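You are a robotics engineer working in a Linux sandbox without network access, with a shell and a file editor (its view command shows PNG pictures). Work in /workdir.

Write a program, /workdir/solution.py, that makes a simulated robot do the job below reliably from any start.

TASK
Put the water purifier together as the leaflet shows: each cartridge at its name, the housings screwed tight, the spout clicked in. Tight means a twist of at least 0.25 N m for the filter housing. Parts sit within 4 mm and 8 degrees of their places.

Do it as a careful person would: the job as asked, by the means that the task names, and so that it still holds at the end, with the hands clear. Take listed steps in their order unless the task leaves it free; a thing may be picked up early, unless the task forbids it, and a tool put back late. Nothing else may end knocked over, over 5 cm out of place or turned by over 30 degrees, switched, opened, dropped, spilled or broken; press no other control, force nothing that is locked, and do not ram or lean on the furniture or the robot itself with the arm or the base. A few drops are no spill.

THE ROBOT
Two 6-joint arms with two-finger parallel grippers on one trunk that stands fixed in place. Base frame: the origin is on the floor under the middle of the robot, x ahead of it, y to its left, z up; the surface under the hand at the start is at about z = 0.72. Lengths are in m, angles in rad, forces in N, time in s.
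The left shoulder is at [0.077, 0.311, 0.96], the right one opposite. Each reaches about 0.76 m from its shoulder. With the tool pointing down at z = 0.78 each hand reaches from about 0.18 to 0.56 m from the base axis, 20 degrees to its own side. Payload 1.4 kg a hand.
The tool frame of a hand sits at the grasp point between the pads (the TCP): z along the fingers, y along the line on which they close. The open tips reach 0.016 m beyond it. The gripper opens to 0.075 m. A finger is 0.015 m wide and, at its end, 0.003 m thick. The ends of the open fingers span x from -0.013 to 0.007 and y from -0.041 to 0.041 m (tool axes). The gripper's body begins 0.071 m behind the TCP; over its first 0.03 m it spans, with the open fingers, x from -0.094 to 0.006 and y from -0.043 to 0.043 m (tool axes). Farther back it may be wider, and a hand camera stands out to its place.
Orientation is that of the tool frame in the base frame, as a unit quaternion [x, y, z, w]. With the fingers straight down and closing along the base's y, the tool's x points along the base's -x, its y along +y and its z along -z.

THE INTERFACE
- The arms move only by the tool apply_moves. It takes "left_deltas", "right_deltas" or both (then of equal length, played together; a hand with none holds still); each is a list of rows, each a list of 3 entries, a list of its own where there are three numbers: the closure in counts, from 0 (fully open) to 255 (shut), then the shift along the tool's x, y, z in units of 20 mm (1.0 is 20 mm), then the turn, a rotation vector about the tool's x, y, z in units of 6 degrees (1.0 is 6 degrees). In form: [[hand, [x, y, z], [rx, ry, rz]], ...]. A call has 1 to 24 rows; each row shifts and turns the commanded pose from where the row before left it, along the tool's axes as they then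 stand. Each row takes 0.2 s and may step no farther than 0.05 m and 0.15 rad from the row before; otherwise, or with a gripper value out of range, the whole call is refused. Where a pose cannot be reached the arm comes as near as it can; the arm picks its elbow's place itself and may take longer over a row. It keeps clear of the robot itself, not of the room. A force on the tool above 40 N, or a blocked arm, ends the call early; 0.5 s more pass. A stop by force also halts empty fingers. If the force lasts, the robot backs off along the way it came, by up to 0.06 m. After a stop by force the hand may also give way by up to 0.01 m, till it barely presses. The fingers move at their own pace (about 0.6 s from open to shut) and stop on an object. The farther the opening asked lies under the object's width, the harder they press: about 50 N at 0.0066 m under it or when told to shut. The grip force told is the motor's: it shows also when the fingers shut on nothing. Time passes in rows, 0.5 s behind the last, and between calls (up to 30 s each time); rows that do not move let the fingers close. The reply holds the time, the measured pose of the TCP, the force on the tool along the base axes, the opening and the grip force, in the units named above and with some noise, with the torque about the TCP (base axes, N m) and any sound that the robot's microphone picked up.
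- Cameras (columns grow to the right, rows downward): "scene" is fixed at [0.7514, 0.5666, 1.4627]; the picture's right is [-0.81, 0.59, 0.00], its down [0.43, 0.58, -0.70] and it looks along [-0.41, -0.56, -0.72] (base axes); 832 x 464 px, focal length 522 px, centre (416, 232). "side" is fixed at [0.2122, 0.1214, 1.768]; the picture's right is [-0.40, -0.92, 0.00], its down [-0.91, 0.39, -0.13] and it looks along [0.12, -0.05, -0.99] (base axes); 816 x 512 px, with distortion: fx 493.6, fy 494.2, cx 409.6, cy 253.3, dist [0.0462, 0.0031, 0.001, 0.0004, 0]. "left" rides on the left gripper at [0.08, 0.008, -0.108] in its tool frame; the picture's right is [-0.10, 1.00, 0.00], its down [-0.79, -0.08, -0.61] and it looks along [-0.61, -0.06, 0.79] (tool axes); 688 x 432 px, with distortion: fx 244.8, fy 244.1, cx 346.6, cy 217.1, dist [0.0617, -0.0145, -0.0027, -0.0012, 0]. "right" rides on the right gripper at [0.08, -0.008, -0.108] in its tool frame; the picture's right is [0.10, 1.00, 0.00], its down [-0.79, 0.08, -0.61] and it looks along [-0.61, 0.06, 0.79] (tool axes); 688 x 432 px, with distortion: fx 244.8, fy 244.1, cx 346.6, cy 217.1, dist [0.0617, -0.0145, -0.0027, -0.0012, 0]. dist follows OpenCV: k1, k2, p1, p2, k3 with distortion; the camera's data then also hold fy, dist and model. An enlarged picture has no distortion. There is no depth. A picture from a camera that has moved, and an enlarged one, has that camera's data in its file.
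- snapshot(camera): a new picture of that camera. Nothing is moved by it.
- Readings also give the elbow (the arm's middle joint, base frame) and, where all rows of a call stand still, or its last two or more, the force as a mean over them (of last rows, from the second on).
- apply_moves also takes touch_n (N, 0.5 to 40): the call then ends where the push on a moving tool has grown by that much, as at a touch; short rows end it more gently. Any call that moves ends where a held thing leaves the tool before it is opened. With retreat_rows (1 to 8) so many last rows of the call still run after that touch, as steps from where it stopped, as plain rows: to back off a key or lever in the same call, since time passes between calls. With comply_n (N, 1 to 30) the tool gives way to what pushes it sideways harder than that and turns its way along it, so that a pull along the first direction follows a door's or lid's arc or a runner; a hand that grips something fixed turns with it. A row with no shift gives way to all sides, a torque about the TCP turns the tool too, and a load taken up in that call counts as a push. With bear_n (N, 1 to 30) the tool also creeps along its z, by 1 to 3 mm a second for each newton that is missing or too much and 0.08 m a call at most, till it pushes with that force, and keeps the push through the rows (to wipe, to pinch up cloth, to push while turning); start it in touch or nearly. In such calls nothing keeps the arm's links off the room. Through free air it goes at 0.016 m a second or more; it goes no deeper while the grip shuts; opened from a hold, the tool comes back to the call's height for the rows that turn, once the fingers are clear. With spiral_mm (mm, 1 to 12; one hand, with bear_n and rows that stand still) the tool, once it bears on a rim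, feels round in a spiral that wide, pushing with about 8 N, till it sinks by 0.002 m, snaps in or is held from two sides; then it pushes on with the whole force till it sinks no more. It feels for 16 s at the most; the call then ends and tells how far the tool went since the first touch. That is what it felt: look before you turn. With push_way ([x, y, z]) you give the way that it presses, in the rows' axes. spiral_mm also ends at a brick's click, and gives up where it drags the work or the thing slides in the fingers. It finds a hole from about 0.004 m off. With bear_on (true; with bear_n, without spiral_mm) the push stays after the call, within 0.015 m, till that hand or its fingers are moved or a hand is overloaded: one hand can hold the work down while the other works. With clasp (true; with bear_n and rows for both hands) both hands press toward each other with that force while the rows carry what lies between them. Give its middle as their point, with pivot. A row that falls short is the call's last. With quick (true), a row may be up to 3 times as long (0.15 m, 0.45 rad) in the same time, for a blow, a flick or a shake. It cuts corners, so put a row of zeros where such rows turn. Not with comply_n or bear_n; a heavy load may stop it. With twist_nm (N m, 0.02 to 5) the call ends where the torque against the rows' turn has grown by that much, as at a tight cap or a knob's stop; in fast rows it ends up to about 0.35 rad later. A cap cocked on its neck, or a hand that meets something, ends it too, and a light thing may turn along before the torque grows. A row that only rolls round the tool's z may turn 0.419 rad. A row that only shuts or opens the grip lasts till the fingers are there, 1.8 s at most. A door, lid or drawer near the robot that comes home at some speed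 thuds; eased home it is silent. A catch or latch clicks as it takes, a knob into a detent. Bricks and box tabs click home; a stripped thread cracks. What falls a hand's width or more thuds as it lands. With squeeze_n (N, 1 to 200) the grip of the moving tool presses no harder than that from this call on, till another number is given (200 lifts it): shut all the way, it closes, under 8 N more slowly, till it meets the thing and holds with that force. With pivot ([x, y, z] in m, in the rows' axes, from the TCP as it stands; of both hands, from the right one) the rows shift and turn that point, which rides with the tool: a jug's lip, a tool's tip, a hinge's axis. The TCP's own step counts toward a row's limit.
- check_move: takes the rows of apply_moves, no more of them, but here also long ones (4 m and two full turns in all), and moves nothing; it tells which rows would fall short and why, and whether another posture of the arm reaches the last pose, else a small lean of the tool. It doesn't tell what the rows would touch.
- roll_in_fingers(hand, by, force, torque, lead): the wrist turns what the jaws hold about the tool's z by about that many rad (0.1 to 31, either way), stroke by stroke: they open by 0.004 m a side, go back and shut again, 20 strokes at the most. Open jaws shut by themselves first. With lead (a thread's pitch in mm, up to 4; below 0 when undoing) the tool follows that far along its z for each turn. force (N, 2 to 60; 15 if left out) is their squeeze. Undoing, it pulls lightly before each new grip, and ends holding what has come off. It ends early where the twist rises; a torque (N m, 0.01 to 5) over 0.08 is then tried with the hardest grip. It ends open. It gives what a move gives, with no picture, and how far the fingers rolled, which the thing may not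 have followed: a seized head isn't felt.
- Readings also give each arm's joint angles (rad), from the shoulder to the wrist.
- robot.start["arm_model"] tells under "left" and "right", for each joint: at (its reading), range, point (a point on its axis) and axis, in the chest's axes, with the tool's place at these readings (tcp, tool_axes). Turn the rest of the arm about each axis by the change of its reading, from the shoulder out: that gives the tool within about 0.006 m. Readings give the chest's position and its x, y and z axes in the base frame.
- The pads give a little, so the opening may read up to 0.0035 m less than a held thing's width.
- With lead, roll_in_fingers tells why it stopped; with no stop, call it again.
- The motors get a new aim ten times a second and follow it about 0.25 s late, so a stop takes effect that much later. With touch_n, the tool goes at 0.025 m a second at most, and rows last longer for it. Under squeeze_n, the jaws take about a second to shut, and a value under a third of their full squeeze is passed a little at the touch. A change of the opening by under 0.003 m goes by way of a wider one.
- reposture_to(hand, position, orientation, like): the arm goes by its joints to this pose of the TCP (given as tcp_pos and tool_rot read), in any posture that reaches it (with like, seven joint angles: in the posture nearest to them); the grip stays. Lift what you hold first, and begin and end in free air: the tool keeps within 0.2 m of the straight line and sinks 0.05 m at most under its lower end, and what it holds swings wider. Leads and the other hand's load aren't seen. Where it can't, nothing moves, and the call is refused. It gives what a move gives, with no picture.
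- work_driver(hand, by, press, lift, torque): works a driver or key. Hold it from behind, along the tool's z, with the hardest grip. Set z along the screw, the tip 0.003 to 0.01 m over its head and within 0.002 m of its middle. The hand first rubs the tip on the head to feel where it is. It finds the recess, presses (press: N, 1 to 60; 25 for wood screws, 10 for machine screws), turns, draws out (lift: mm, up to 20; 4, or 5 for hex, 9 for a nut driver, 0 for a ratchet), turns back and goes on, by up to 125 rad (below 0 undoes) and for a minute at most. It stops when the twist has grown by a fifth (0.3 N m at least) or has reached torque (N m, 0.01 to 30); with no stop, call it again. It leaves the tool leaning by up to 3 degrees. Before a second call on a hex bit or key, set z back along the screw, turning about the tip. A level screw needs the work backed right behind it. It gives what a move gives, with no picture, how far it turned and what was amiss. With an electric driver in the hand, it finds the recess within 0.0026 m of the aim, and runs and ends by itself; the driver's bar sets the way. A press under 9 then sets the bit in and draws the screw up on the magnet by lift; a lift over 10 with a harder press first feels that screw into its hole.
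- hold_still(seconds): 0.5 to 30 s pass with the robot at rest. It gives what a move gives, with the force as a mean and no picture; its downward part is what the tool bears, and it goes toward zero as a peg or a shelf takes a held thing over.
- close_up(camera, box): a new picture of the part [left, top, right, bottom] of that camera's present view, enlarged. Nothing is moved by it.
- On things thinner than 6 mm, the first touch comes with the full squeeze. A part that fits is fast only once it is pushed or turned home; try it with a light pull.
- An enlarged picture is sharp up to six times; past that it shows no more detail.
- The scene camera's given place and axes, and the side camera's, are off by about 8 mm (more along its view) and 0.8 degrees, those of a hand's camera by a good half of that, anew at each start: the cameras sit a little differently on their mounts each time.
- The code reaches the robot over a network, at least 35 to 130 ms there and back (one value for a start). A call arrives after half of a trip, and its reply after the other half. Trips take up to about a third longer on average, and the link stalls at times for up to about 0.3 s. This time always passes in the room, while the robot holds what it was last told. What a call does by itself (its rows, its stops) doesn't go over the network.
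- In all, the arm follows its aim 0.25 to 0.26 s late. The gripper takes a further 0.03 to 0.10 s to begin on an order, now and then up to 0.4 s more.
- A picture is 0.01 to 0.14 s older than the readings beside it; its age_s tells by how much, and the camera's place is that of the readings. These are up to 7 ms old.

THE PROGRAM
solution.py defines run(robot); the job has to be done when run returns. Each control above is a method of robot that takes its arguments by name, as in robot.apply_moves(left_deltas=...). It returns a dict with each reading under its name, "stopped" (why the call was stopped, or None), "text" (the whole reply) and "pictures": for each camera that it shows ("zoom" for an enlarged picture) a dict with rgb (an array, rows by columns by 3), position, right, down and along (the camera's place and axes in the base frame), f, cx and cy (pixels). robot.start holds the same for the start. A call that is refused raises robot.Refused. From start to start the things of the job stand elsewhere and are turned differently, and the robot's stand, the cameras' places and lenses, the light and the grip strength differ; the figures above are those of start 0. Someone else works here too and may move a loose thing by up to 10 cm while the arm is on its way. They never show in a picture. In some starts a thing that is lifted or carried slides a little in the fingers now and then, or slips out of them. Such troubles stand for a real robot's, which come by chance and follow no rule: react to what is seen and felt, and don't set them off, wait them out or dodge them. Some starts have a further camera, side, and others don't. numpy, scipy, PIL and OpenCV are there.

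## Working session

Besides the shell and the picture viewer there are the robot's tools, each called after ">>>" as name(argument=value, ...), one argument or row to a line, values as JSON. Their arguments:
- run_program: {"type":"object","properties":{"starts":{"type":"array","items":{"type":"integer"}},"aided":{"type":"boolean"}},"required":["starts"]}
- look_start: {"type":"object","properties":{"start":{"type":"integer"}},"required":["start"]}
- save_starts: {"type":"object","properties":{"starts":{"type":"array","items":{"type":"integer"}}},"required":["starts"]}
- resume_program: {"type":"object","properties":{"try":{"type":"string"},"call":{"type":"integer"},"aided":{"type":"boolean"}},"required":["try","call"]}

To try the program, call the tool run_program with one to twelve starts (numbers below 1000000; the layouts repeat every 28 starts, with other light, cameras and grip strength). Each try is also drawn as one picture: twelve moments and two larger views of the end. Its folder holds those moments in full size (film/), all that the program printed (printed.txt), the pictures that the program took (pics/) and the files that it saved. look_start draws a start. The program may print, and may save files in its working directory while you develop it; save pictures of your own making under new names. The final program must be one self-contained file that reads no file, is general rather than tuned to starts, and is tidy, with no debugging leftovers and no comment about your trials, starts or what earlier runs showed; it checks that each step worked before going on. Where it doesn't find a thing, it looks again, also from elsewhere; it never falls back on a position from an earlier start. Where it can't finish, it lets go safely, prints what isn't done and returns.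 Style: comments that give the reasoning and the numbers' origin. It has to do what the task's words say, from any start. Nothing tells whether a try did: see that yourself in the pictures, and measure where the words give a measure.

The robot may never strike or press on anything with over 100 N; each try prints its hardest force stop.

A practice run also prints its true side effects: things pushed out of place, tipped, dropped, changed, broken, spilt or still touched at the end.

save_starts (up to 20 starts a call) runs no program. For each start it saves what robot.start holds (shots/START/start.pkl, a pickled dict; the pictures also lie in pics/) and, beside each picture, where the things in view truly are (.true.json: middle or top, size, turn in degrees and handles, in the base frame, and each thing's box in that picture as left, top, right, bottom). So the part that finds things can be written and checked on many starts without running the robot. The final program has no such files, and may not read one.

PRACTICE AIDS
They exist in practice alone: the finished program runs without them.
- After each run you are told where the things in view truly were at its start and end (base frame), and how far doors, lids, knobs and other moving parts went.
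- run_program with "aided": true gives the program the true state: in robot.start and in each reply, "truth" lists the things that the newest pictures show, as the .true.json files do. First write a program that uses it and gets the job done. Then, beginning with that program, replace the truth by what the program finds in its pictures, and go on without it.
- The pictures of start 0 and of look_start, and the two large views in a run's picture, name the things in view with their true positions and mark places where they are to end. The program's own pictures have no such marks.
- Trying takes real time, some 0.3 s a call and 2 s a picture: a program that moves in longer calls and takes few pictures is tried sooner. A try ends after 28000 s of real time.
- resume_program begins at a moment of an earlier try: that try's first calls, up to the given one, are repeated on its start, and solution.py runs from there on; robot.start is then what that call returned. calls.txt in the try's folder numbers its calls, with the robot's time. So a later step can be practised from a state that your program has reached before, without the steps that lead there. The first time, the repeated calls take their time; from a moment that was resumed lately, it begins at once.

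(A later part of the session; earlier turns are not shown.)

```bash
cd /workdir; mkdir -p tools view; cat > tools/truth.py <<'E'
import json,glob,pickle,numpy as np
def things(s):
    out={}
    for f in glob.glob(f'/workdir/shots/{s}/pics/*.true.json'):
        for t in json.load(open(f))['things']:
            out[(t['name'],tuple(t['centre']))]=t
    return sorted(out.values(),key=lambda t:t['name'])
def start(s): return pickle.load(open(f'/workdir/shots/{s}/start.pkl','rb'))
E
python3 - <<'E'
import sys; sys.path.insert(0,'tools')
from truth import *
import cv2
for s in list(range(14))+[28,29]:
    st=start(s)
    print('==',s,list(st['pictures']),st['left_tcp_pos'],st['right_tcp_pos'],st['chest position'],np.round(st['pictures']['scene']['position'],2), st['pictures']['scene']['rgb'].shape,st['pictures']['left']['rgb'].shape,st['pictures']['left']['f'])
    for t in things(s): print('   ',t['name'],t['centre'],t['size'],t['yaw'],t['tilt'],t['foot_top_z'])
E
```

```text
== 0 ['scene', 'right', 'left', 'side'] [0.2653, 0.4536, 0.976] [0.3174, -0.1145, 0.952] [0.0003, -0.0001, 0.9601] [0.75 0.57 1.46] (464, 832, 3) (432, 688, 3) 244.8
    carbon cartridge [0.482, 0.387, 0.778] [0.035, 0.035, 0.1] -22.0 0 [0.728, 0.828]
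    end plug [0.236, 0.099, 0.733] [0.028, 0.028, 0.027] -8.0 0 [0.72, 0.747]
    end plug [0.568, 0.024, 0.733] [0.028, 0.028, 0.027] -44.0 0 [0.72, 0.747]
    end plug [0.477, 0.115, 0.733] [0.028, 0.028, 0.027] -111.0 0 [0.72, 0.747]
    filter housing [0.33, -0.253, 0.794] [0.054, 0.054, 0.132] -94.0 0 [0.728, 0.86]
    filter housing [0.435, -0.271, 0.794] [0.054, 0.054, 0.132] -74.0 0 [0.728, 0.86]
    filter housing [0.592, -0.192, 0.786] [0.054, 0.054, 0.132] -177.0 0 [0.72, 0.852]
    housing board [0.417, -0.299, 0.736] [0.18, 0.27, 0.032] -94.0 0 [0.72, 0.752]
    mineral cartridge [0.265, 0.344, 0.77] [0.035, 0.035, 0.1] -43.0 0 [0.72, 0.82]
    purifier base [0.357, -0.06, 0.745] [0.28, 0.11, 0.05] 26.0 0 [0.72, 0.77]
    purifier spout [0.315, -0.342, 0.834] [0.018, 0.069, 0.201] -94.0 1 [0.733, 0.936]
    seal ring [0.363, 0.251, 0.738] [0.055, 0.055, 0.005] -95.0 0 [0.736, 0.741]
    seal ring [0.453, 0.243, 0.738] [0.055, 0.055, 0.005] -95.0 0 [0.736, 0.741]
    seal ring [0.542, 0.235, 0.738] [0.055, 0.055, 0.005] -95.0 0 [0.736, 0.741]
    sediment cartridge [0.405, 0.445, 0.77] [0.035, 0.035, 0.1] -48.0 0 [0.72, 0.82]
    side rail [0.44, 0.611, 0.742] [0.314, 0.022, 0.012] 0.0 0 [0.736, 0.748]
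== 1 ['scene', 'right', 'left', 'side'] [0.3751, 0.4464, 0.9522] [0.3601, -0.2438, 0.952] [-0.0001, 0.0001, 0.9601] [-0.2   0.51  1.55] (464, 832, 3) (432, 688, 3) 244.8
    carbon cartridge [0.505, 0.259, 0.778] [0.035, 0.035, 0.1] 142.0 0 [0.728, 0.828]
    end plug [0.257, -0.016, 0.733] [0.028, 0.028, 0.027] 59.0 0 [0.72, 0.747]
    end plug [0.535, -0.03, 0.733] [0.028, 0.028, 0.027] -144.0 0 [0.72, 0.747]
    end plug [0.466, 0.028, 0.733] [0.028, 0.028, 0.027] -45.0 0 [0.72, 0.747]
    filter housing [0.401, -0.262, 0.786] [0.054, 0.054, 0.132] 102.0 0 [0.72, 0.852]
    filter housing [0.45, -0.362, 0.794] [0.054, 0.054, 0.132] -76.0 0 [0.728, 0.86]
    filter housing [0.68, -0.405, 0.746] [0.054, 0.054, 0.132] 102.0 91 [0.71, 0.782]
    mineral cartridge [0.316, 0.35, 0.737] [0.035, 0.035, 0.1] -1.0 90 [0.72, 0.755]
    purifier base [0.313, -0.122, 0.745] [0.28, 0.11, 0.05] 1.0 0 [0.72, 0.77]
    purifier spout [0.36, -0.492, 0.834] [0.018, 0.069, 0.201] -82.0 1 [0.733, 0.936]
    seal ring [0.282, 0.12, 0.738] [0.055, 0.055, 0.005] -94.0 0 [0.736, 0.741]
    seal ring [0.372, 0.113, 0.738] [0.055, 0.055, 0.005] -94.0 0 [0.736, 0.741]
    seal ring [0.462, 0.107, 0.738] [0.055, 0.055, 0.005] -94.0 0 [0.736, 0.741]
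    sediment cartridge [0.398, 0.22, 0.778] [0.035, 0.035, 0.1] -99.0 0 [0.728, 0.828]
    side rail [0.39, 0.511, 0.742] [0.314, 0.022, 0.012] 0.0 0 [0.736, 0.748]
    side rail [0.39, 0.565, 0.742] [0.314, 0.022, 0.012] 0.0 0 [0.736, 0.748]
== 2 ['scene', 'right', 'left', 'side'] [0.2671, 0.4558, 1.006] [0.3517, -0.1875, 0.9513] [0.0, 0.0001, 0.9601] [ 0.74 -0.92  1.77] (464, 832, 3) (432, 688, 3) 244.8
    carbon cartridge [0.53, 0.41, 0.737] [0.035, 0.035, 0.1] 89.0 90 [0.72, 0.755]
    corner post [0.355, 0.695, 0.793] [0.014, 0.014, 0.127] -90.0 0 [0.73, 0.857]
    end plug [0.616, 0.066, 0.733] [0.028, 0.028, 0.027] -156.0 0 [0.72, 0.747]
    end plug [0.585, -0.037, 0.733] [0.028, 0.028, 0.027] 176.0 0 [0.72, 0.747]
    end plug [0.357, 0.25, 0.733] [0.028, 0.028, 0.027] -67.0 0 [0.72, 0.747]
    filter housing [0.353, -0.241, 0.786] [0.054, 0.054, 0.132] -175.0 0 [0.72, 0.852]
    filter housing [0.456, -0.163, 0.786] [0.054, 0.054, 0.132] 38.0 0 [0.72, 0.852]
    filter housing [0.612, -0.398, 0.794] [0.054, 0.054, 0.132] 23.0 0 [0.728, 0.86]
    mineral cartridge [0.316, 0.308, 0.77] [0.035, 0.035, 0.1] -180.0 0 [0.72, 0.82]
    post cap [0.355, 0.632, 0.737] [0.02, 0.02, 0.019] -90.0 0 [0.728, 0.747]
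    purifier base [0.397, 0.007, 0.745] [0.28, 0.11, 0.05] 171.0 0 [0.72, 0.77]
    purifier spout [0.387, -0.46, 0.834] [0.018, 0.069, 0.201] -106.0 1 [0.733, 0.936]
    seal ring [0.416, 0.167, 0.738] [0.055, 0.055, 0.005] -87.0 0 [0.736, 0.741]
    seal ring [0.506, 0.172, 0.738] [0.055, 0.055, 0.005] -87.0 0 [0.736, 0.741]
    seal ring [0.596, 0.177, 0.738] [0.055, 0.055, 0.005] -87.0 0 [0.736, 0.741]
    sediment cartridge [0.431, 0.314, 0.778] [0.035, 0.035, 0.1] 100.0 0 [0.728, 0.828]
== 3 ['scene', 'right', 'left', 'side'] [0.2417, 0.4827, 0.9936] [0.3111, -0.1277, 0.9887] [0.0001, -0.0, 0.9601] [0.68 0.74 1.42] (464, 832, 3) (432, 688, 3) 244.8
    carbon cartridge [0.55, 0.399, 0.778] [0.035, 0.035, 0.1] -26.0 0 [0.728, 0.828]
    end plug [0.323, 0.126, 0.733] [0.028, 0.028, 0.027] -11.0 0 [0.72, 0.747]
    end plug [0.58, 0.154, 0.733] [0.028, 0.028, 0.027] 16.0 0 [0.72, 0.747]
    end plug [0.319, 0.284, 0.733] [0.028, 0.028, 0.027] 157.0 0 [0.72, 0.747]
    filter housing [0.41, -0.155, 0.786] [0.054, 0.054, 0.132] 44.0 0 [0.72, 0.852]
    filter housing [0.521, -0.355, 0.794] [0.054, 0.054, 0.132] 72.0 0 [0.728, 0.86]
    filter housing [0.593, -0.129, 0.747] [0.054, 0.054, 0.132] -61.0 91 [0.707, 0.786]
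    housing board [0.467, -0.324, 0.736] [0.18, 0.27, 0.032] -103.0 0 [0.72, 0.752]
    mineral cartridge [0.448, 0.46, 0.77] [0.035, 0.035, 0.1] 74.0 0 [0.72, 0.82]
    purifier base [0.469, 0.001, 0.745] [0.28, 0.11, 0.05] 171.0 0 [0.72, 0.77]
    purifier spout [0.361, -0.351, 0.834] [0.018, 0.069, 0.201] -103.0 1 [0.733, 0.936]
    seal ring [0.38, 0.242, 0.738] [0.055, 0.055, 0.005] -91.0 0 [0.736, 0.741]
    seal ring [0.47, 0.241, 0.738] [0.055, 0.055, 0.005] -91.0 0 [0.736, 0.741]
    seal ring [0.56, 0.239, 0.738] [0.055, 0.055, 0.005] -91.0 0 [0.736, 0.741]
    sediment cartridge [0.472, 0.367, 0.778] [0.035, 0.035, 0.1] -91.0 0 [0.728, 0.828]
    side rail [0.49, 0.611, 0.742] [0.314, 0.022, 0.012] 0.0 0 [0.736, 0.748]
== 4 ['scene', 'right', 'left', 'side'] [0.2606, 0.4612, 0.9839] [0.3575, -0.1645, 0.9529] [0.0001, 0.0, 0.9599] [-0.4  -0.72  1.73] (464, 832, 3) (432, 688, 3) 244.8
    carbon cartridge [0.499, 0.302, 0.77] [0.035, 0.035, 0.1] -178.0 0 [0.72, 0.82]
    corner post [0.305, 0.645, 0.793] [0.014, 0.014, 0.127] -90.0 0 [0.73, 0.857]
    end plug [0.354, 0.293, 0.733] [0.028, 0.028, 0.027] -92.0 0 [0.72, 0.747]
    end plug [0.57, -0.051, 0.733] [0.028, 0.028, 0.027] 9.0 0 [0.72, 0.747]
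    end plug [0.538, 0.263, 0.733] [0.028, 0.028, 0.027] -176.0 57 [0.712, 0.754]
    filter housing [0.278, -0.313, 0.786] [0.054, 0.054, 0.132] -33.0 0 [0.72, 0.852]
    filter housing [0.344, -0.315, 0.747] [0.054, 0.054, 0.132] -165.0 91 [0.716, 0.778]
    filter housing [0.582, -0.223, 0.786] [0.054, 0.054, 0.132] -41.0 0 [0.72, 0.852]
    mineral cartridge [0.278, 0.261, 0.77] [0.035, 0.035, 0.1] -99.0 0 [0.72, 0.82]
    post cap [0.305, 0.582, 0.737] [0.02, 0.02, 0.019] -90.0 0 [0.728, 0.747]
    purifier base [0.45, -0.127, 0.745] [0.28, 0.11, 0.05] -91.0 0 [0.72, 0.77]
    purifier spout [0.284, -0.545, 0.834] [0.018, 0.069, 0.201] -78.0 1 [0.733, 0.936]
    seal ring [0.343, 0.083, 0.738] [0.055, 0.055, 0.005] -91.0 0 [0.736, 0.741]
    seal ring [0.433, 0.082, 0.738] [0.055, 0.055, 0.005] -91.0 0 [0.736, 0.741]
    seal ring [0.523, 0.081, 0.738] [0.055, 0.055, 0.005] -91.0 0 [0.736, 0.741]
    sediment cartridge [0.428, 0.186, 0.778] [0.035, 0.035, 0.1] -70.0 0 [0.728, 0.828]
== 5 ['scene', 'right', 'left', 'side'] [0.2638, 0.5826, 0.9551] [0.2927, -0.4112, 0.9477] [-0.0, -0.0001, 0.9599] [ 0.71 -0.63  1.41] (464, 832, 3) (432, 688, 3) 244.8
    carbon cartridge [0.648, 0.392, 0.77] [0.035, 0.035, 0.1] 80.0 0 [0.72, 0.82]
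    corner post [0.355, 0.795, 0.793] [0.014, 0.014, 0.127] -90.0 0 [0.73, 0.857]
    end plug [0.294, 0.228, 0.733] [0.028, 0.028, 0.027] 30.0 0 [0.72, 0.747]
    end plug [0.319, 0.379, 0.733] [0.028, 0.028, 0.027] -89.0 0 [0.72, 0.747]
    end plug [0.599, 0.097, 0.733] [0.028, 0.028, 0.027] 68.0 0 [0.72, 0.747]
    filter housing [0.358, -0.156, 0.786] [0.054, 0.054, 0.132] 76.0 0 [0.72, 0.852]
    filter housing [0.449, -0.321, 0.794] [0.054, 0.054, 0.132] 160.0 0 [0.728, 0.86]
    filter housing [0.559, -0.155, 0.786] [0.054, 0.054, 0.132] 36.0 0 [0.72, 0.852]
    mineral cartridge [0.382, 0.448, 0.77] [0.035, 0.035, 0.1] 28.0 0 [0.72, 0.82]
    post cap [0.355, 0.732, 0.737] [0.02, 0.02, 0.019] -90.0 0 [0.728, 0.747]
    purifier base [0.414, 0.045, 0.745] [0.28, 0.11, 0.05] 143.0 0 [0.72, 0.77]
    purifier spout [0.364, -0.35, 0.834] [0.018, 0.069, 0.201] -106.0 1 [0.733, 0.936]
    seal ring [0.385, 0.256, 0.738] [0.055, 0.055, 0.005] -90.0 0 [0.736, 0.741]
    seal ring [0.475, 0.256, 0.738] [0.055, 0.055, 0.005] -90.0 0 [0.736, 0.741]
    seal ring [0.565, 0.256, 0.738] [0.055, 0.055, 0.005] -90.0 0 [0.736, 0.741]
    sediment cartridge [0.512, 0.471, 0.77] [0.035, 0.035, 0.1] -132.0 0 [0.72, 0.82]
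== 6 ['scene', 'right', 'left', 'side'] [0.3184, 0.2326, 0.9508] [0.2692, -0.0271, 0.9919] [-0.0001, -0.0001, 0.9599] [0.61 0.77 1.49] (464, 832, 3) (432, 688, 3) 244.8
    carbon cartridge [0.548, 0.506, 0.77] [0.035, 0.035, 0.1] 141.0 0 [0.72, 0.82]
    cartridge board [0.466, 0.341, 0.731] [0.21, 0.27, 0.022] -89.0 0 [0.72, 0.742]
    end plug [0.247, 0.293, 0.733] [0.028, 0.028, 0.027] 101.0 0 [0.72, 0.747]
    end plug [0.579, 0.157, 0.733] [0.028, 0.028, 0.027] -110.0 0 [0.72, 0.747]
    end plug [0.304, 0.516, 0.733] [0.028, 0.028, 0.027] -122.0 0 [0.72, 0.747]
    filter housing [0.244, -0.18, 0.786] [0.054, 0.054, 0.132] 117.0 0 [0.72, 0.852]
    filter housing [0.338, -0.118, 0.786] [0.054, 0.054, 0.132] 17.0 0 [0.72, 0.852]
    filter housing [0.463, -0.28, 0.794] [0.054, 0.054, 0.132] 176.0 0 [0.728, 0.86]
    housing board [0.477, -0.281, 0.736] [0.18, 0.27, 0.032] -88.0 0 [0.72, 0.752]
    mineral cartridge [0.269, 0.425, 0.77] [0.035, 0.035, 0.1] -68.0 0 [0.72, 0.82]
    purifier base [0.468, 0.067, 0.745] [0.28, 0.11, 0.05] -90.0 0 [0.72, 0.77]
    purifier spout [0.38, -0.334, 0.834] [0.018, 0.069, 0.201] -88.0 1 [0.733, 0.936]
    seal ring [0.377, 0.275, 0.738] [0.055, 0.055, 0.005] -89.0 0 [0.736, 0.741]
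    seal ring [0.467, 0.277, 0.738] [0.055, 0.055, 0.005] -89.0 0 [0.736, 0.741]
    seal ring [0.557, 0.279, 0.738] [0.055, 0.055, 0.005] -89.0 0 [0.736, 0.741]
    sediment cartridge [0.452, 0.495, 0.77] [0.035, 0.035, 0.1] 42.0 0 [0.72, 0.82]
== 7 ['scene', 'right', 'left', 'side'] [0.3132, 0.1256, 0.9521] [0.2968, -0.157, 0.9881] [0.0, 0.0001, 0.9602] [ 0.7  -0.82  1.77] (464, 832, 3) (432, 688, 3) 244.8
    carbon cartridge [0.502, 0.309, 0.778] [0.035, 0.035, 0.1] 40.0 0 [0.728, 0.828]
    cartridge board [0.375, 0.22, 0.731] [0.21, 0.27, 0.022] -90.0 0 [0.72, 0.742]
    end plug [0.251, -0.056, 0.733] [0.028, 0.028, 0.027] -115.0 0 [0.72, 0.747]
    end plug [0.208, 0.014, 0.732] [0.028, 0.028, 0.027] 129.0 49 [0.711, 0.753]
    end plug [0.383, 0.254, 0.741] [0.028, 0.028, 0.027] 70.0 0 [0.728, 0.755]
    filter housing [0.269, -0.331, 0.794] [0.054, 0.054, 0.132] -134.0 0 [0.728, 0.86]
    filter housing [0.392, -0.302, 0.794] [0.054, 0.054, 0.132] 141.0 0 [0.728, 0.86]
    filter housing [0.5, -0.372, 0.794] [0.054, 0.054, 0.132] 89.0 0 [0.728, 0.86]
    housing board [0.389, -0.387, 0.736] [0.18, 0.27, 0.032] -84.0 0 [0.72, 0.752]
    mineral cartridge [0.221, 0.074, 0.738] [0.035, 0.035, 0.1] 82.0 90 [0.717, 0.76]
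    purifier base [0.405, -0.059, 0.745] [0.28, 0.11, 0.05] -93.0 0 [0.72, 0.77]
    purifier spout [0.297, -0.447, 0.834] [0.018, 0.069, 0.201] -84.0 1 [0.733, 0.936]
    seal ring [0.287, 0.155, 0.738] [0.055, 0.055, 0.005] -90.0 0 [0.736, 0.741]
    seal ring [0.375, 0.156, 0.738] [0.055, 0.055, 0.005] -90.0 0 [0.736, 0.741]
    seal ring [0.465, 0.156, 0.738] [0.055, 0.055, 0.005] -90.0 0 [0.736, 0.741]
    sediment cartridge [0.344, 0.377, 0.77] [0.035, 0.035, 0.1] -95.0 0 [0.72, 0.82]
== 8 ['scene', 'right', 'left', 'side'] [0.3151, 0.2878, 0.9508] [0.2675, -0.0382, 0.9524] [-0.0001, 0.0001, 0.9599] [ 0.62 -0.58  1.46] (464, 832, 3) (432, 688, 3) 244.8
    carbon cartridge [0.388, 0.404, 0.778] [0.035, 0.035, 0.1] 56.0 0 [0.728, 0.828]
    cartridge board [0.411, 0.368, 0.731] [0.21, 0.27, 0.022] -91.0 0 [0.72, 0.742]
    end plug [0.283, 0.034, 0.733] [0.028, 0.028, 0.027] -169.0 0 [0.72, 0.747]
    end plug [0.59, 0.073, 0.733] [0.028, 0.028, 0.027] 121.0 0 [0.72, 0.747]
    end plug [0.483, 0.526, 0.733] [0.028, 0.028, 0.027] -83.0 0 [0.72, 0.747]
    filter housing [0.342, -0.249, 0.794] [0.054, 0.054, 0.132] -171.0 0 [0.728, 0.86]
    filter housing [0.484, -0.125, 0.747] [0.054, 0.054, 0.132] 176.0 91 [0.708, 0.785]
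    filter housing [0.546, -0.107, 0.747] [0.054, 0.054, 0.132] -8.0 91 [0.714, 0.779]
    housing board [0.45, -0.281, 0.736] [0.18, 0.27, 0.032] -95.0 0 [0.72, 0.752]
    mineral cartridge [0.328, 0.409, 0.778] [0.035, 0.035, 0.1] 8.0 0 [0.728, 0.828]
    purifier base [0.405, 0.089, 0.745] [0.28, 0.11, 0.05] -84.0 0 [0.72, 0.77]
    purifier spout [0.348, -0.322, 0.834] [0.018, 0.069, 0.201] -95.0 1 [0.733, 0.936]
    seal ring [0.321, 0.305, 0.738] [0.055, 0.055, 0.005] -91.0 0 [0.736, 0.741]
    seal ring [0.411, 0.304, 0.738] [0.055, 0.055, 0.005] -91.0 0 [0.736, 0.741]
    seal ring [0.501, 0.304, 0.738] [0.055, 0.055, 0.005] -91.0 0 [0.736, 0.741]
    sediment cartridge [0.375, 0.503, 0.77] [0.035, 0.035, 0.1] 87.0 0 [0.72, 0.82]
== 9 ['scene', 'right', 'left', 'side'] [0.3574, 0.1651, 0.9527] [0.2784, -0.4346, 0.9488] [-0.0001, 0.0001, 0.96] [ 0.06 -0.76  1.94] (464, 832, 3) (432, 688, 3) 244.8
    carbon cartridge [0.569, 0.319, 0.778] [0.035, 0.035, 0.1] -67.0 0 [0.728, 0.828]
    cartridge board [0.441, 0.222, 0.731] [0.21, 0.27, 0.022] -87.0 0 [0.72, 0.742]
    end plug [0.374, 0.373, 0.733] [0.028, 0.028, 0.027] 153.0 0 [0.72, 0.747]
    end plug [0.395, 0.074, 0.733] [0.028, 0.028, 0.027] -7.0 0 [0.72, 0.747]
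    end plug [0.572, 0.38, 0.733] [0.028, 0.028, 0.027] -94.0 0 [0.72, 0.747]
    filter housing [0.28, -0.319, 0.786] [0.054, 0.054, 0.132] 173.0 0 [0.72, 0.852]
    filter housing [0.505, -0.407, 0.794] [0.054, 0.054, 0.132] -54.0 0 [0.728, 0.86]
    filter housing [0.56, -0.308, 0.794] [0.054, 0.054, 0.132] 101.0 0 [0.728, 0.86]
    housing board [0.501, -0.392, 0.736] [0.18, 0.27, 0.032] -71.0 0 [0.72, 0.752]
    mineral cartridge [0.434, 0.313, 0.778] [0.035, 0.035, 0.1] 81.0 0 [0.728, 0.828]
    purifier base [0.483, -0.071, 0.745] [0.28, 0.11, 0.05] 172.0 0 [0.72, 0.77]
    purifier spout [0.424, -0.471, 0.834] [0.018, 0.069, 0.201] -71.0 1 [0.733, 0.936]
    seal ring [0.355, 0.153, 0.738] [0.055, 0.055, 0.005] -87.0 0 [0.736, 0.741]
    seal ring [0.445, 0.158, 0.738] [0.055, 0.055, 0.005] -87.0 0 [0.736, 0.741]
    seal ring [0.535, 0.164, 0.738] [0.055, 0.055, 0.005] -87.0 0 [0.736, 0.741]
    sediment cartridge [0.506, 0.295, 0.778] [0.035, 0.035, 0.1] 153.0 0 [0.728, 0.828]
== 10 ['scene', 'right', 'left', 'side'] [0.2908, 0.2704, 0.98] [0.3023, -0.3834, 0.9473] [-0.0001, -0.0, 0.96] [0.65 0.74 1.49] (464, 832, 3) (432, 688, 3) 244.8
    carbon cartridge [0.513, 0.514, 0.77] [0.035, 0.035, 0.1] 88.0 0 [0.72, 0.82]
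    end plug [0.568, 0.381, 0.733] [0.028, 0.028, 0.027] -98.0 0 [0.72, 0.747]
    end plug [0.237, 0.25, 0.733] [0.028, 0.028, 0.027] 53.0 0 [0.72, 0.747]
    end plug [0.605, 0.319, 0.733] [0.028, 0.028, 0.027] -3.0 0 [0.72, 0.747]
    filter housing [0.276, -0.076, 0.746] [0.054, 0.054, 0.132] -179.0 91 [0.718, 0.774]
    filter housing [0.414, -0.292, 0.794] [0.054, 0.054, 0.132] 18.0 0 [0.728, 0.86]
    filter housing [0.57, -0.13, 0.746] [0.054, 0.054, 0.132] -5.0 91 [0.711, 0.782]
    housing board [0.379, -0.275, 0.736] [0.18, 0.27, 0.032] -101.0 0 [0.72, 0.752]
    mineral cartridge [0.221, 0.421, 0.737] [0.035, 0.035, 0.1] 85.0 90 [0.714, 0.761]
    purifier base [0.379, 0.083, 0.745] [0.28, 0.11, 0.05] -34.0 0 [0.72, 0.77]
    purifier spout [0.273, -0.305, 0.834] [0.018, 0.069, 0.201] -102.0 1 [0.733, 0.936]
    seal ring [0.335, 0.306, 0.738] [0.055, 0.055, 0.005] -90.0 0 [0.736, 0.741]
    seal ring [0.425, 0.306, 0.738] [0.055, 0.055, 0.005] -90.0 0 [0.736, 0.741]
    seal ring [0.515, 0.306, 0.738] [0.055, 0.055, 0.005] -90.0 0 [0.736, 0.741]
    sediment cartridge [0.451, 0.455, 0.778] [0.035, 0.035, 0.1] -132.0 0 [0.728, 0.828]
    tea packet [0.43, -0.54, 0.731] [0.07, 0.05, 0.022] -82.0 0 [0.72, 0.742]
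== 11 ['scene', 'right', 'left', 'side'] [0.2745, -0.0066, 0.9539] [0.3095, -0.3139, 0.9508] [0.0002, -0.0, 0.9599] [0.65 1.3  1.81] (464, 832, 3) (432, 688, 3) 244.8
    carbon cartridge [0.59, 0.189, 0.77] [0.035, 0.035, 0.1] 169.0 0 [0.72, 0.82]
    cartridge board [0.36, 0.155, 0.731] [0.21, 0.27, 0.022] -87.0 0 [0.72, 0.742]
    end plug [0.266, -0.121, 0.733] [0.028, 0.028, 0.027] -67.0 0 [0.72, 0.747]
    end plug [0.199, -0.031, 0.733] [0.028, 0.028, 0.027] -62.0 0 [0.72, 0.747]
    end plug [0.211, 0.112, 0.733] [0.028, 0.028, 0.027] -1.0 0 [0.72, 0.747]
    filter housing [0.216, -0.289, 0.786] [0.054, 0.054, 0.132] -97.0 0 [0.72, 0.852]
    filter housing [0.371, -0.383, 0.794] [0.054, 0.054, 0.132] -26.0 0 [0.728, 0.86]
    filter housing [0.396, -0.477, 0.794] [0.054, 0.054, 0.132] 39.0 0 [0.728, 0.86]
    housing board [0.373, -0.449, 0.736] [0.18, 0.27, 0.032] -92.0 0 [0.72, 0.752]
    mineral cartridge [0.31, 0.3, 0.77] [0.035, 0.035, 0.1] -85.0 0 [0.72, 0.82]
    purifier base [0.417, -0.14, 0.745] [0.28, 0.11, 0.05] -103.0 0 [0.72, 0.77]
    purifier spout [0.273, -0.496, 0.834] [0.018, 0.069, 0.201] -92.0 1 [0.733, 0.936]
    seal ring [0.273, 0.086, 0.738] [0.055, 0.055, 0.005] -87.0 0 [0.736, 0.741]
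    seal ring [0.363, 0.091, 0.738] [0.055, 0.055, 0.005] -87.0 0 [0.736, 0.741]
    seal ring [0.453, 0.095, 0.738] [0.055, 0.055, 0.005] -87.0 0 [0.736, 0.741]
    sediment cartridge [0.54, 0.324, 0.77] [0.035, 0.035, 0.1] 155.0 0 [0.72, 0.82]
== 12 ['scene', 'right', 'left', 'side'] [0.3438, 0.5025, 0.9544] [0.3345, -0.2157, 0.9729] [0.0, 0.0001, 0.9601] [0.72 0.75 2.04] (464, 832, 3) (432, 688, 3) 244.8
    carbon cartridge [0.569, 0.261, 0.778] [0.035, 0.035, 0.1] -102.0 0 [0.728, 0.828]
    corner post [0.355, 0.695, 0.793] [0.014, 0.014, 0.127] -90.0 0 [0.73, 0.857]
    end plug [0.377, -0.011, 0.733] [0.028, 0.028, 0.027] -82.0 0 [0.72, 0.747]
    end plug [0.634, 0.152, 0.733] [0.028, 0.028, 0.027] -119.0 0 [0.72, 0.747]
    end plug [0.394, 0.295, 0.733] [0.028, 0.028, 0.027] 10.0 0 [0.72, 0.747]
    filter housing [0.364, -0.208, 0.746] [0.054, 0.054, 0.132] 173.0 91 [0.707, 0.785]
    filter housing [0.408, -0.436, 0.794] [0.054, 0.054, 0.132] 170.0 0 [0.728, 0.86]
    filter housing [0.654, -0.439, 0.747] [0.054, 0.054, 0.132] 65.0 91 [0.708, 0.785]
    mineral cartridge [0.332, 0.35, 0.77] [0.035, 0.035, 0.1] -170.0 0 [0.72, 0.82]
    post cap [0.355, 0.632, 0.737] [0.02, 0.02, 0.019] -90.0 0 [0.728, 0.747]
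    purifier base [0.52, -0.121, 0.745] [0.28, 0.11, 0.05] -98.0 0 [0.72, 0.77]
    purifier spout [0.315, -0.434, 0.834] [0.018, 0.069, 0.201] -114.0 1 [0.733, 0.936]
    seal ring [0.357, 0.12, 0.738] [0.055, 0.055, 0.005] -93.0 0 [0.736, 0.741]
    seal ring [0.447, 0.115, 0.738] [0.055, 0.055, 0.005] -93.0 0 [0.736, 0.741]
    seal ring [0.536, 0.11, 0.738] [0.055, 0.055, 0.005] -93.0 0 [0.736, 0.741]
    sediment cartridge [0.531, 0.352, 0.738] [0.035, 0.035, 0.1] -91.0 90 [0.72, 0.755]
== 13 ['scene', 'right', 'left', 'side'] [0.2956, 0.1554, 1.0179] [0.3217, -0.093, 0.9524] [-0.0002, 0.0001, 0.9599] [0.1  0.79 1.36] (464, 832, 3) (432, 688, 3) 244.8
    carbon cartridge [0.455, 0.418, 0.77] [0.035, 0.035, 0.1] 53.0 0 [0.72, 0.82]
    cartridge board [0.366, 0.264, 0.731] [0.21, 0.27, 0.022] -88.0 0 [0.72, 0.742]
    end plug [0.538, 0.235, 0.733] [0.028, 0.028, 0.027] 153.0 0 [0.72, 0.747]
    end plug [0.192, 0.008, 0.733] [0.028, 0.028, 0.027] 159.0 0 [0.72, 0.747]
    end plug [0.219, 0.098, 0.733] [0.028, 0.028, 0.027] -70.0 0 [0.72, 0.747]
    filter housing [0.238, -0.227, 0.786] [0.054, 0.054, 0.132] -12.0 0 [0.72, 0.852]
    filter housing [0.382, -0.39, 0.794] [0.054, 0.054, 0.132] 157.0 0 [0.728, 0.86]
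    filter housing [0.316, -0.222, 0.746] [0.054, 0.054, 0.132] 22.0 91 [0.709, 0.784]
    housing board [0.35, -0.377, 0.736] [0.18, 0.27, 0.032] -74.0 0 [0.72, 0.752]
    mineral cartridge [0.232, 0.296, 0.778] [0.035, 0.035, 0.1] -118.0 0 [0.728, 0.828]
    purifier base [0.394, -0.016, 0.745] [0.28, 0.11, 0.05] 93.0 0 [0.72, 0.77]
    purifier spout [0.27, -0.452, 0.834] [0.018, 0.069, 0.201] -74.0 1 [0.733, 0.936]
    seal ring [0.279, 0.197, 0.738] [0.055, 0.055, 0.005] -88.0 0 [0.736, 0.741]
    seal ring [0.369, 0.2, 0.738] [0.055, 0.055, 0.005] -88.0 0 [0.736, 0.741]
    seal ring [0.458, 0.204, 0.738] [0.055, 0.055, 0.005] -88.0 0 [0.736, 0.741]
    sediment cartridge [0.333, 0.354, 0.778] [0.035, 0.035, 0.1] 8.0 0 [0.728, 0.828]
== 28 ['scene', 'right', 'left', 'side'] [0.3326, 0.5164, 0.9531] [0.2971, -0.16, 0.9991] [0.0001, -0.0001, 0.9598] [ 0.77 -0.9   1.49] (464, 832, 3) (432, 688, 3) 244.8
    carbon cartridge [0.482, 0.387, 0.778] [0.035, 0.035, 0.1] -22.0 0 [0.728, 0.828]
    end plug [0.236, 0.099, 0.733] [0.028, 0.028, 0.027] -8.0 0 [0.72, 0.747]
    end plug [0.568, 0.024, 0.733] [0.028, 0.028, 0.027] -44.0 0 [0.72, 0.747]
    end plug [0.477, 0.115, 0.733] [0.028, 0.028, 0.027] -111.0 0 [0.72, 0.747]
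    filter housing [0.33, -0.253, 0.794] [0.054, 0.054, 0.132] -94.0 0 [0.728, 0.86]
    filter housing [0.435, -0.271, 0.794] [0.054, 0.054, 0.132] -74.0 0 [0.728, 0.86]
    filter housing [0.592, -0.192, 0.786] [0.054, 0.054, 0.132] -177.0 0 [0.72, 0.852]
    mineral cartridge [0.265, 0.344, 0.77] [0.035, 0.035, 0.1] -43.0 0 [0.72, 0.82]
    purifier base [0.357, -0.06, 0.745] [0.28, 0.11, 0.05] 26.0 0 [0.72, 0.77]
    purifier spout [0.315, -0.342, 0.834] [0.018, 0.069, 0.201] -94.0 1 [0.733, 0.936]
    seal ring [0.363, 0.251, 0.738] [0.055, 0.055, 0.005] -95.0 0 [0.736, 0.741]
    seal ring [0.453, 0.243, 0.738] [0.055, 0.055, 0.005] -95.0 0 [0.736, 0.741]
    seal ring [0.542, 0.235, 0.738] [0.055, 0.055, 0.005] -95.0 0 [0.736, 0.741]
    sediment cartridge [0.405, 0.445, 0.77] [0.035, 0.035, 0.1] -48.0 0 [0.72, 0.82]
    side rail [0.44, 0.611, 0.742] [0.314, 0.022, 0.012] 0.0 0 [0.736, 0.748]
    side rail [0.44, 0.665, 0.742] [0.314, 0.022, 0.012] 0.0 0 [0.736, 0.748]
== 29 ['scene', 'right', 'left', 'side'] [0.2946, 0.4038, 0.9494] [0.3148, -0.2381, 0.9512] [-0.0002, -0.0001, 0.96] [0.7  0.69 1.51] (464, 832, 3) (432, 688, 3) 244.8
    carbon cartridge [0.505, 0.259, 0.778] [0.035, 0.035, 0.1] 142.0 0 [0.728, 0.828]
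    end plug [0.257, -0.016, 0.733] [0.028, 0.028, 0.027] 59.0 0 [0.72, 0.747]
    end plug [0.535, -0.03, 0.733] [0.028, 0.028, 0.027] -144.0 0 [0.72, 0.747]
    end plug [0.466, 0.028, 0.733] [0.028, 0.028, 0.027] -45.0 0 [0.72, 0.747]
    filter housing [0.401, -0.262, 0.786] [0.054, 0.054, 0.132] 102.0 0 [0.72, 0.852]
    filter housing [0.45, -0.362, 0.794] [0.054, 0.054, 0.132] -76.0 0 [0.728, 0.86]
    filter housing [0.68, -0.405, 0.746] [0.054, 0.054, 0.132] 102.0 91 [0.71, 0.782]
    mineral cartridge [0.316, 0.35, 0.737] [0.035, 0.035, 0.1] -1.0 90 [0.72, 0.755]
    purifier base [0.313, -0.122, 0.745] [0.28, 0.11, 0.05] 1.0 0 [0.72, 0.77]
    purifier spout [0.36, -0.492, 0.834] [0.018, 0.069, 0.201] -82.0 1 [0.733, 0.936]
    seal ring [0.282, 0.12, 0.738] [0.055, 0.055, 0.005] -94.0 0 [0.736, 0.741]
    seal ring [0.372, 0.113, 0.738] [0.055, 0.055, 0.005] -94.0 0 [0.736, 0.741]
    seal ring [0.462, 0.107, 0.738] [0.055, 0.055, 0.005] -94.0 0 [0.736, 0.741]
    sediment cartridge [0.398, 0.22, 0.778] [0.035, 0.035, 0.1] -99.0 0 [0.728, 0.828]
    side rail [0.39, 0.511, 0.742] [0.314, 0.022, 0.012] 0.0 0 [0.736, 0.748]
    side rail [0.39, 0.565, 0.742] [0.314, 0.022, 0.012] 0.0 0 [0.736, 0.748]
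```

```bash
cd /workdir; python3 - <<'E'
import sys; sys.path.insert(0,'tools')
from truth import *
import cv2
def mos(ids,cam,name):
    ims=[]
    for s in ids:
        p=start(s)['pictures']
        im=p[cam]['rgb'][...,::-1].copy() if cam in p else np.zeros((464,832,3),np.uint8)
        im=cv2.resize(im,(832,464))
        cv2.putText(im,str(s),(5,25),0,1,(0,255,255),2)
        ims.append(im)
    cv2.imwrite(name,np.vstack([np.hstack(ims[i:i+2]) for i in range(0,len(ims),2)]))
mos([1,2,3,4,5,6],'scene','view/a.png')
mos([7,8,9,10,11,12],'scene','view/b.png')
E
```

```text
(no output)
```

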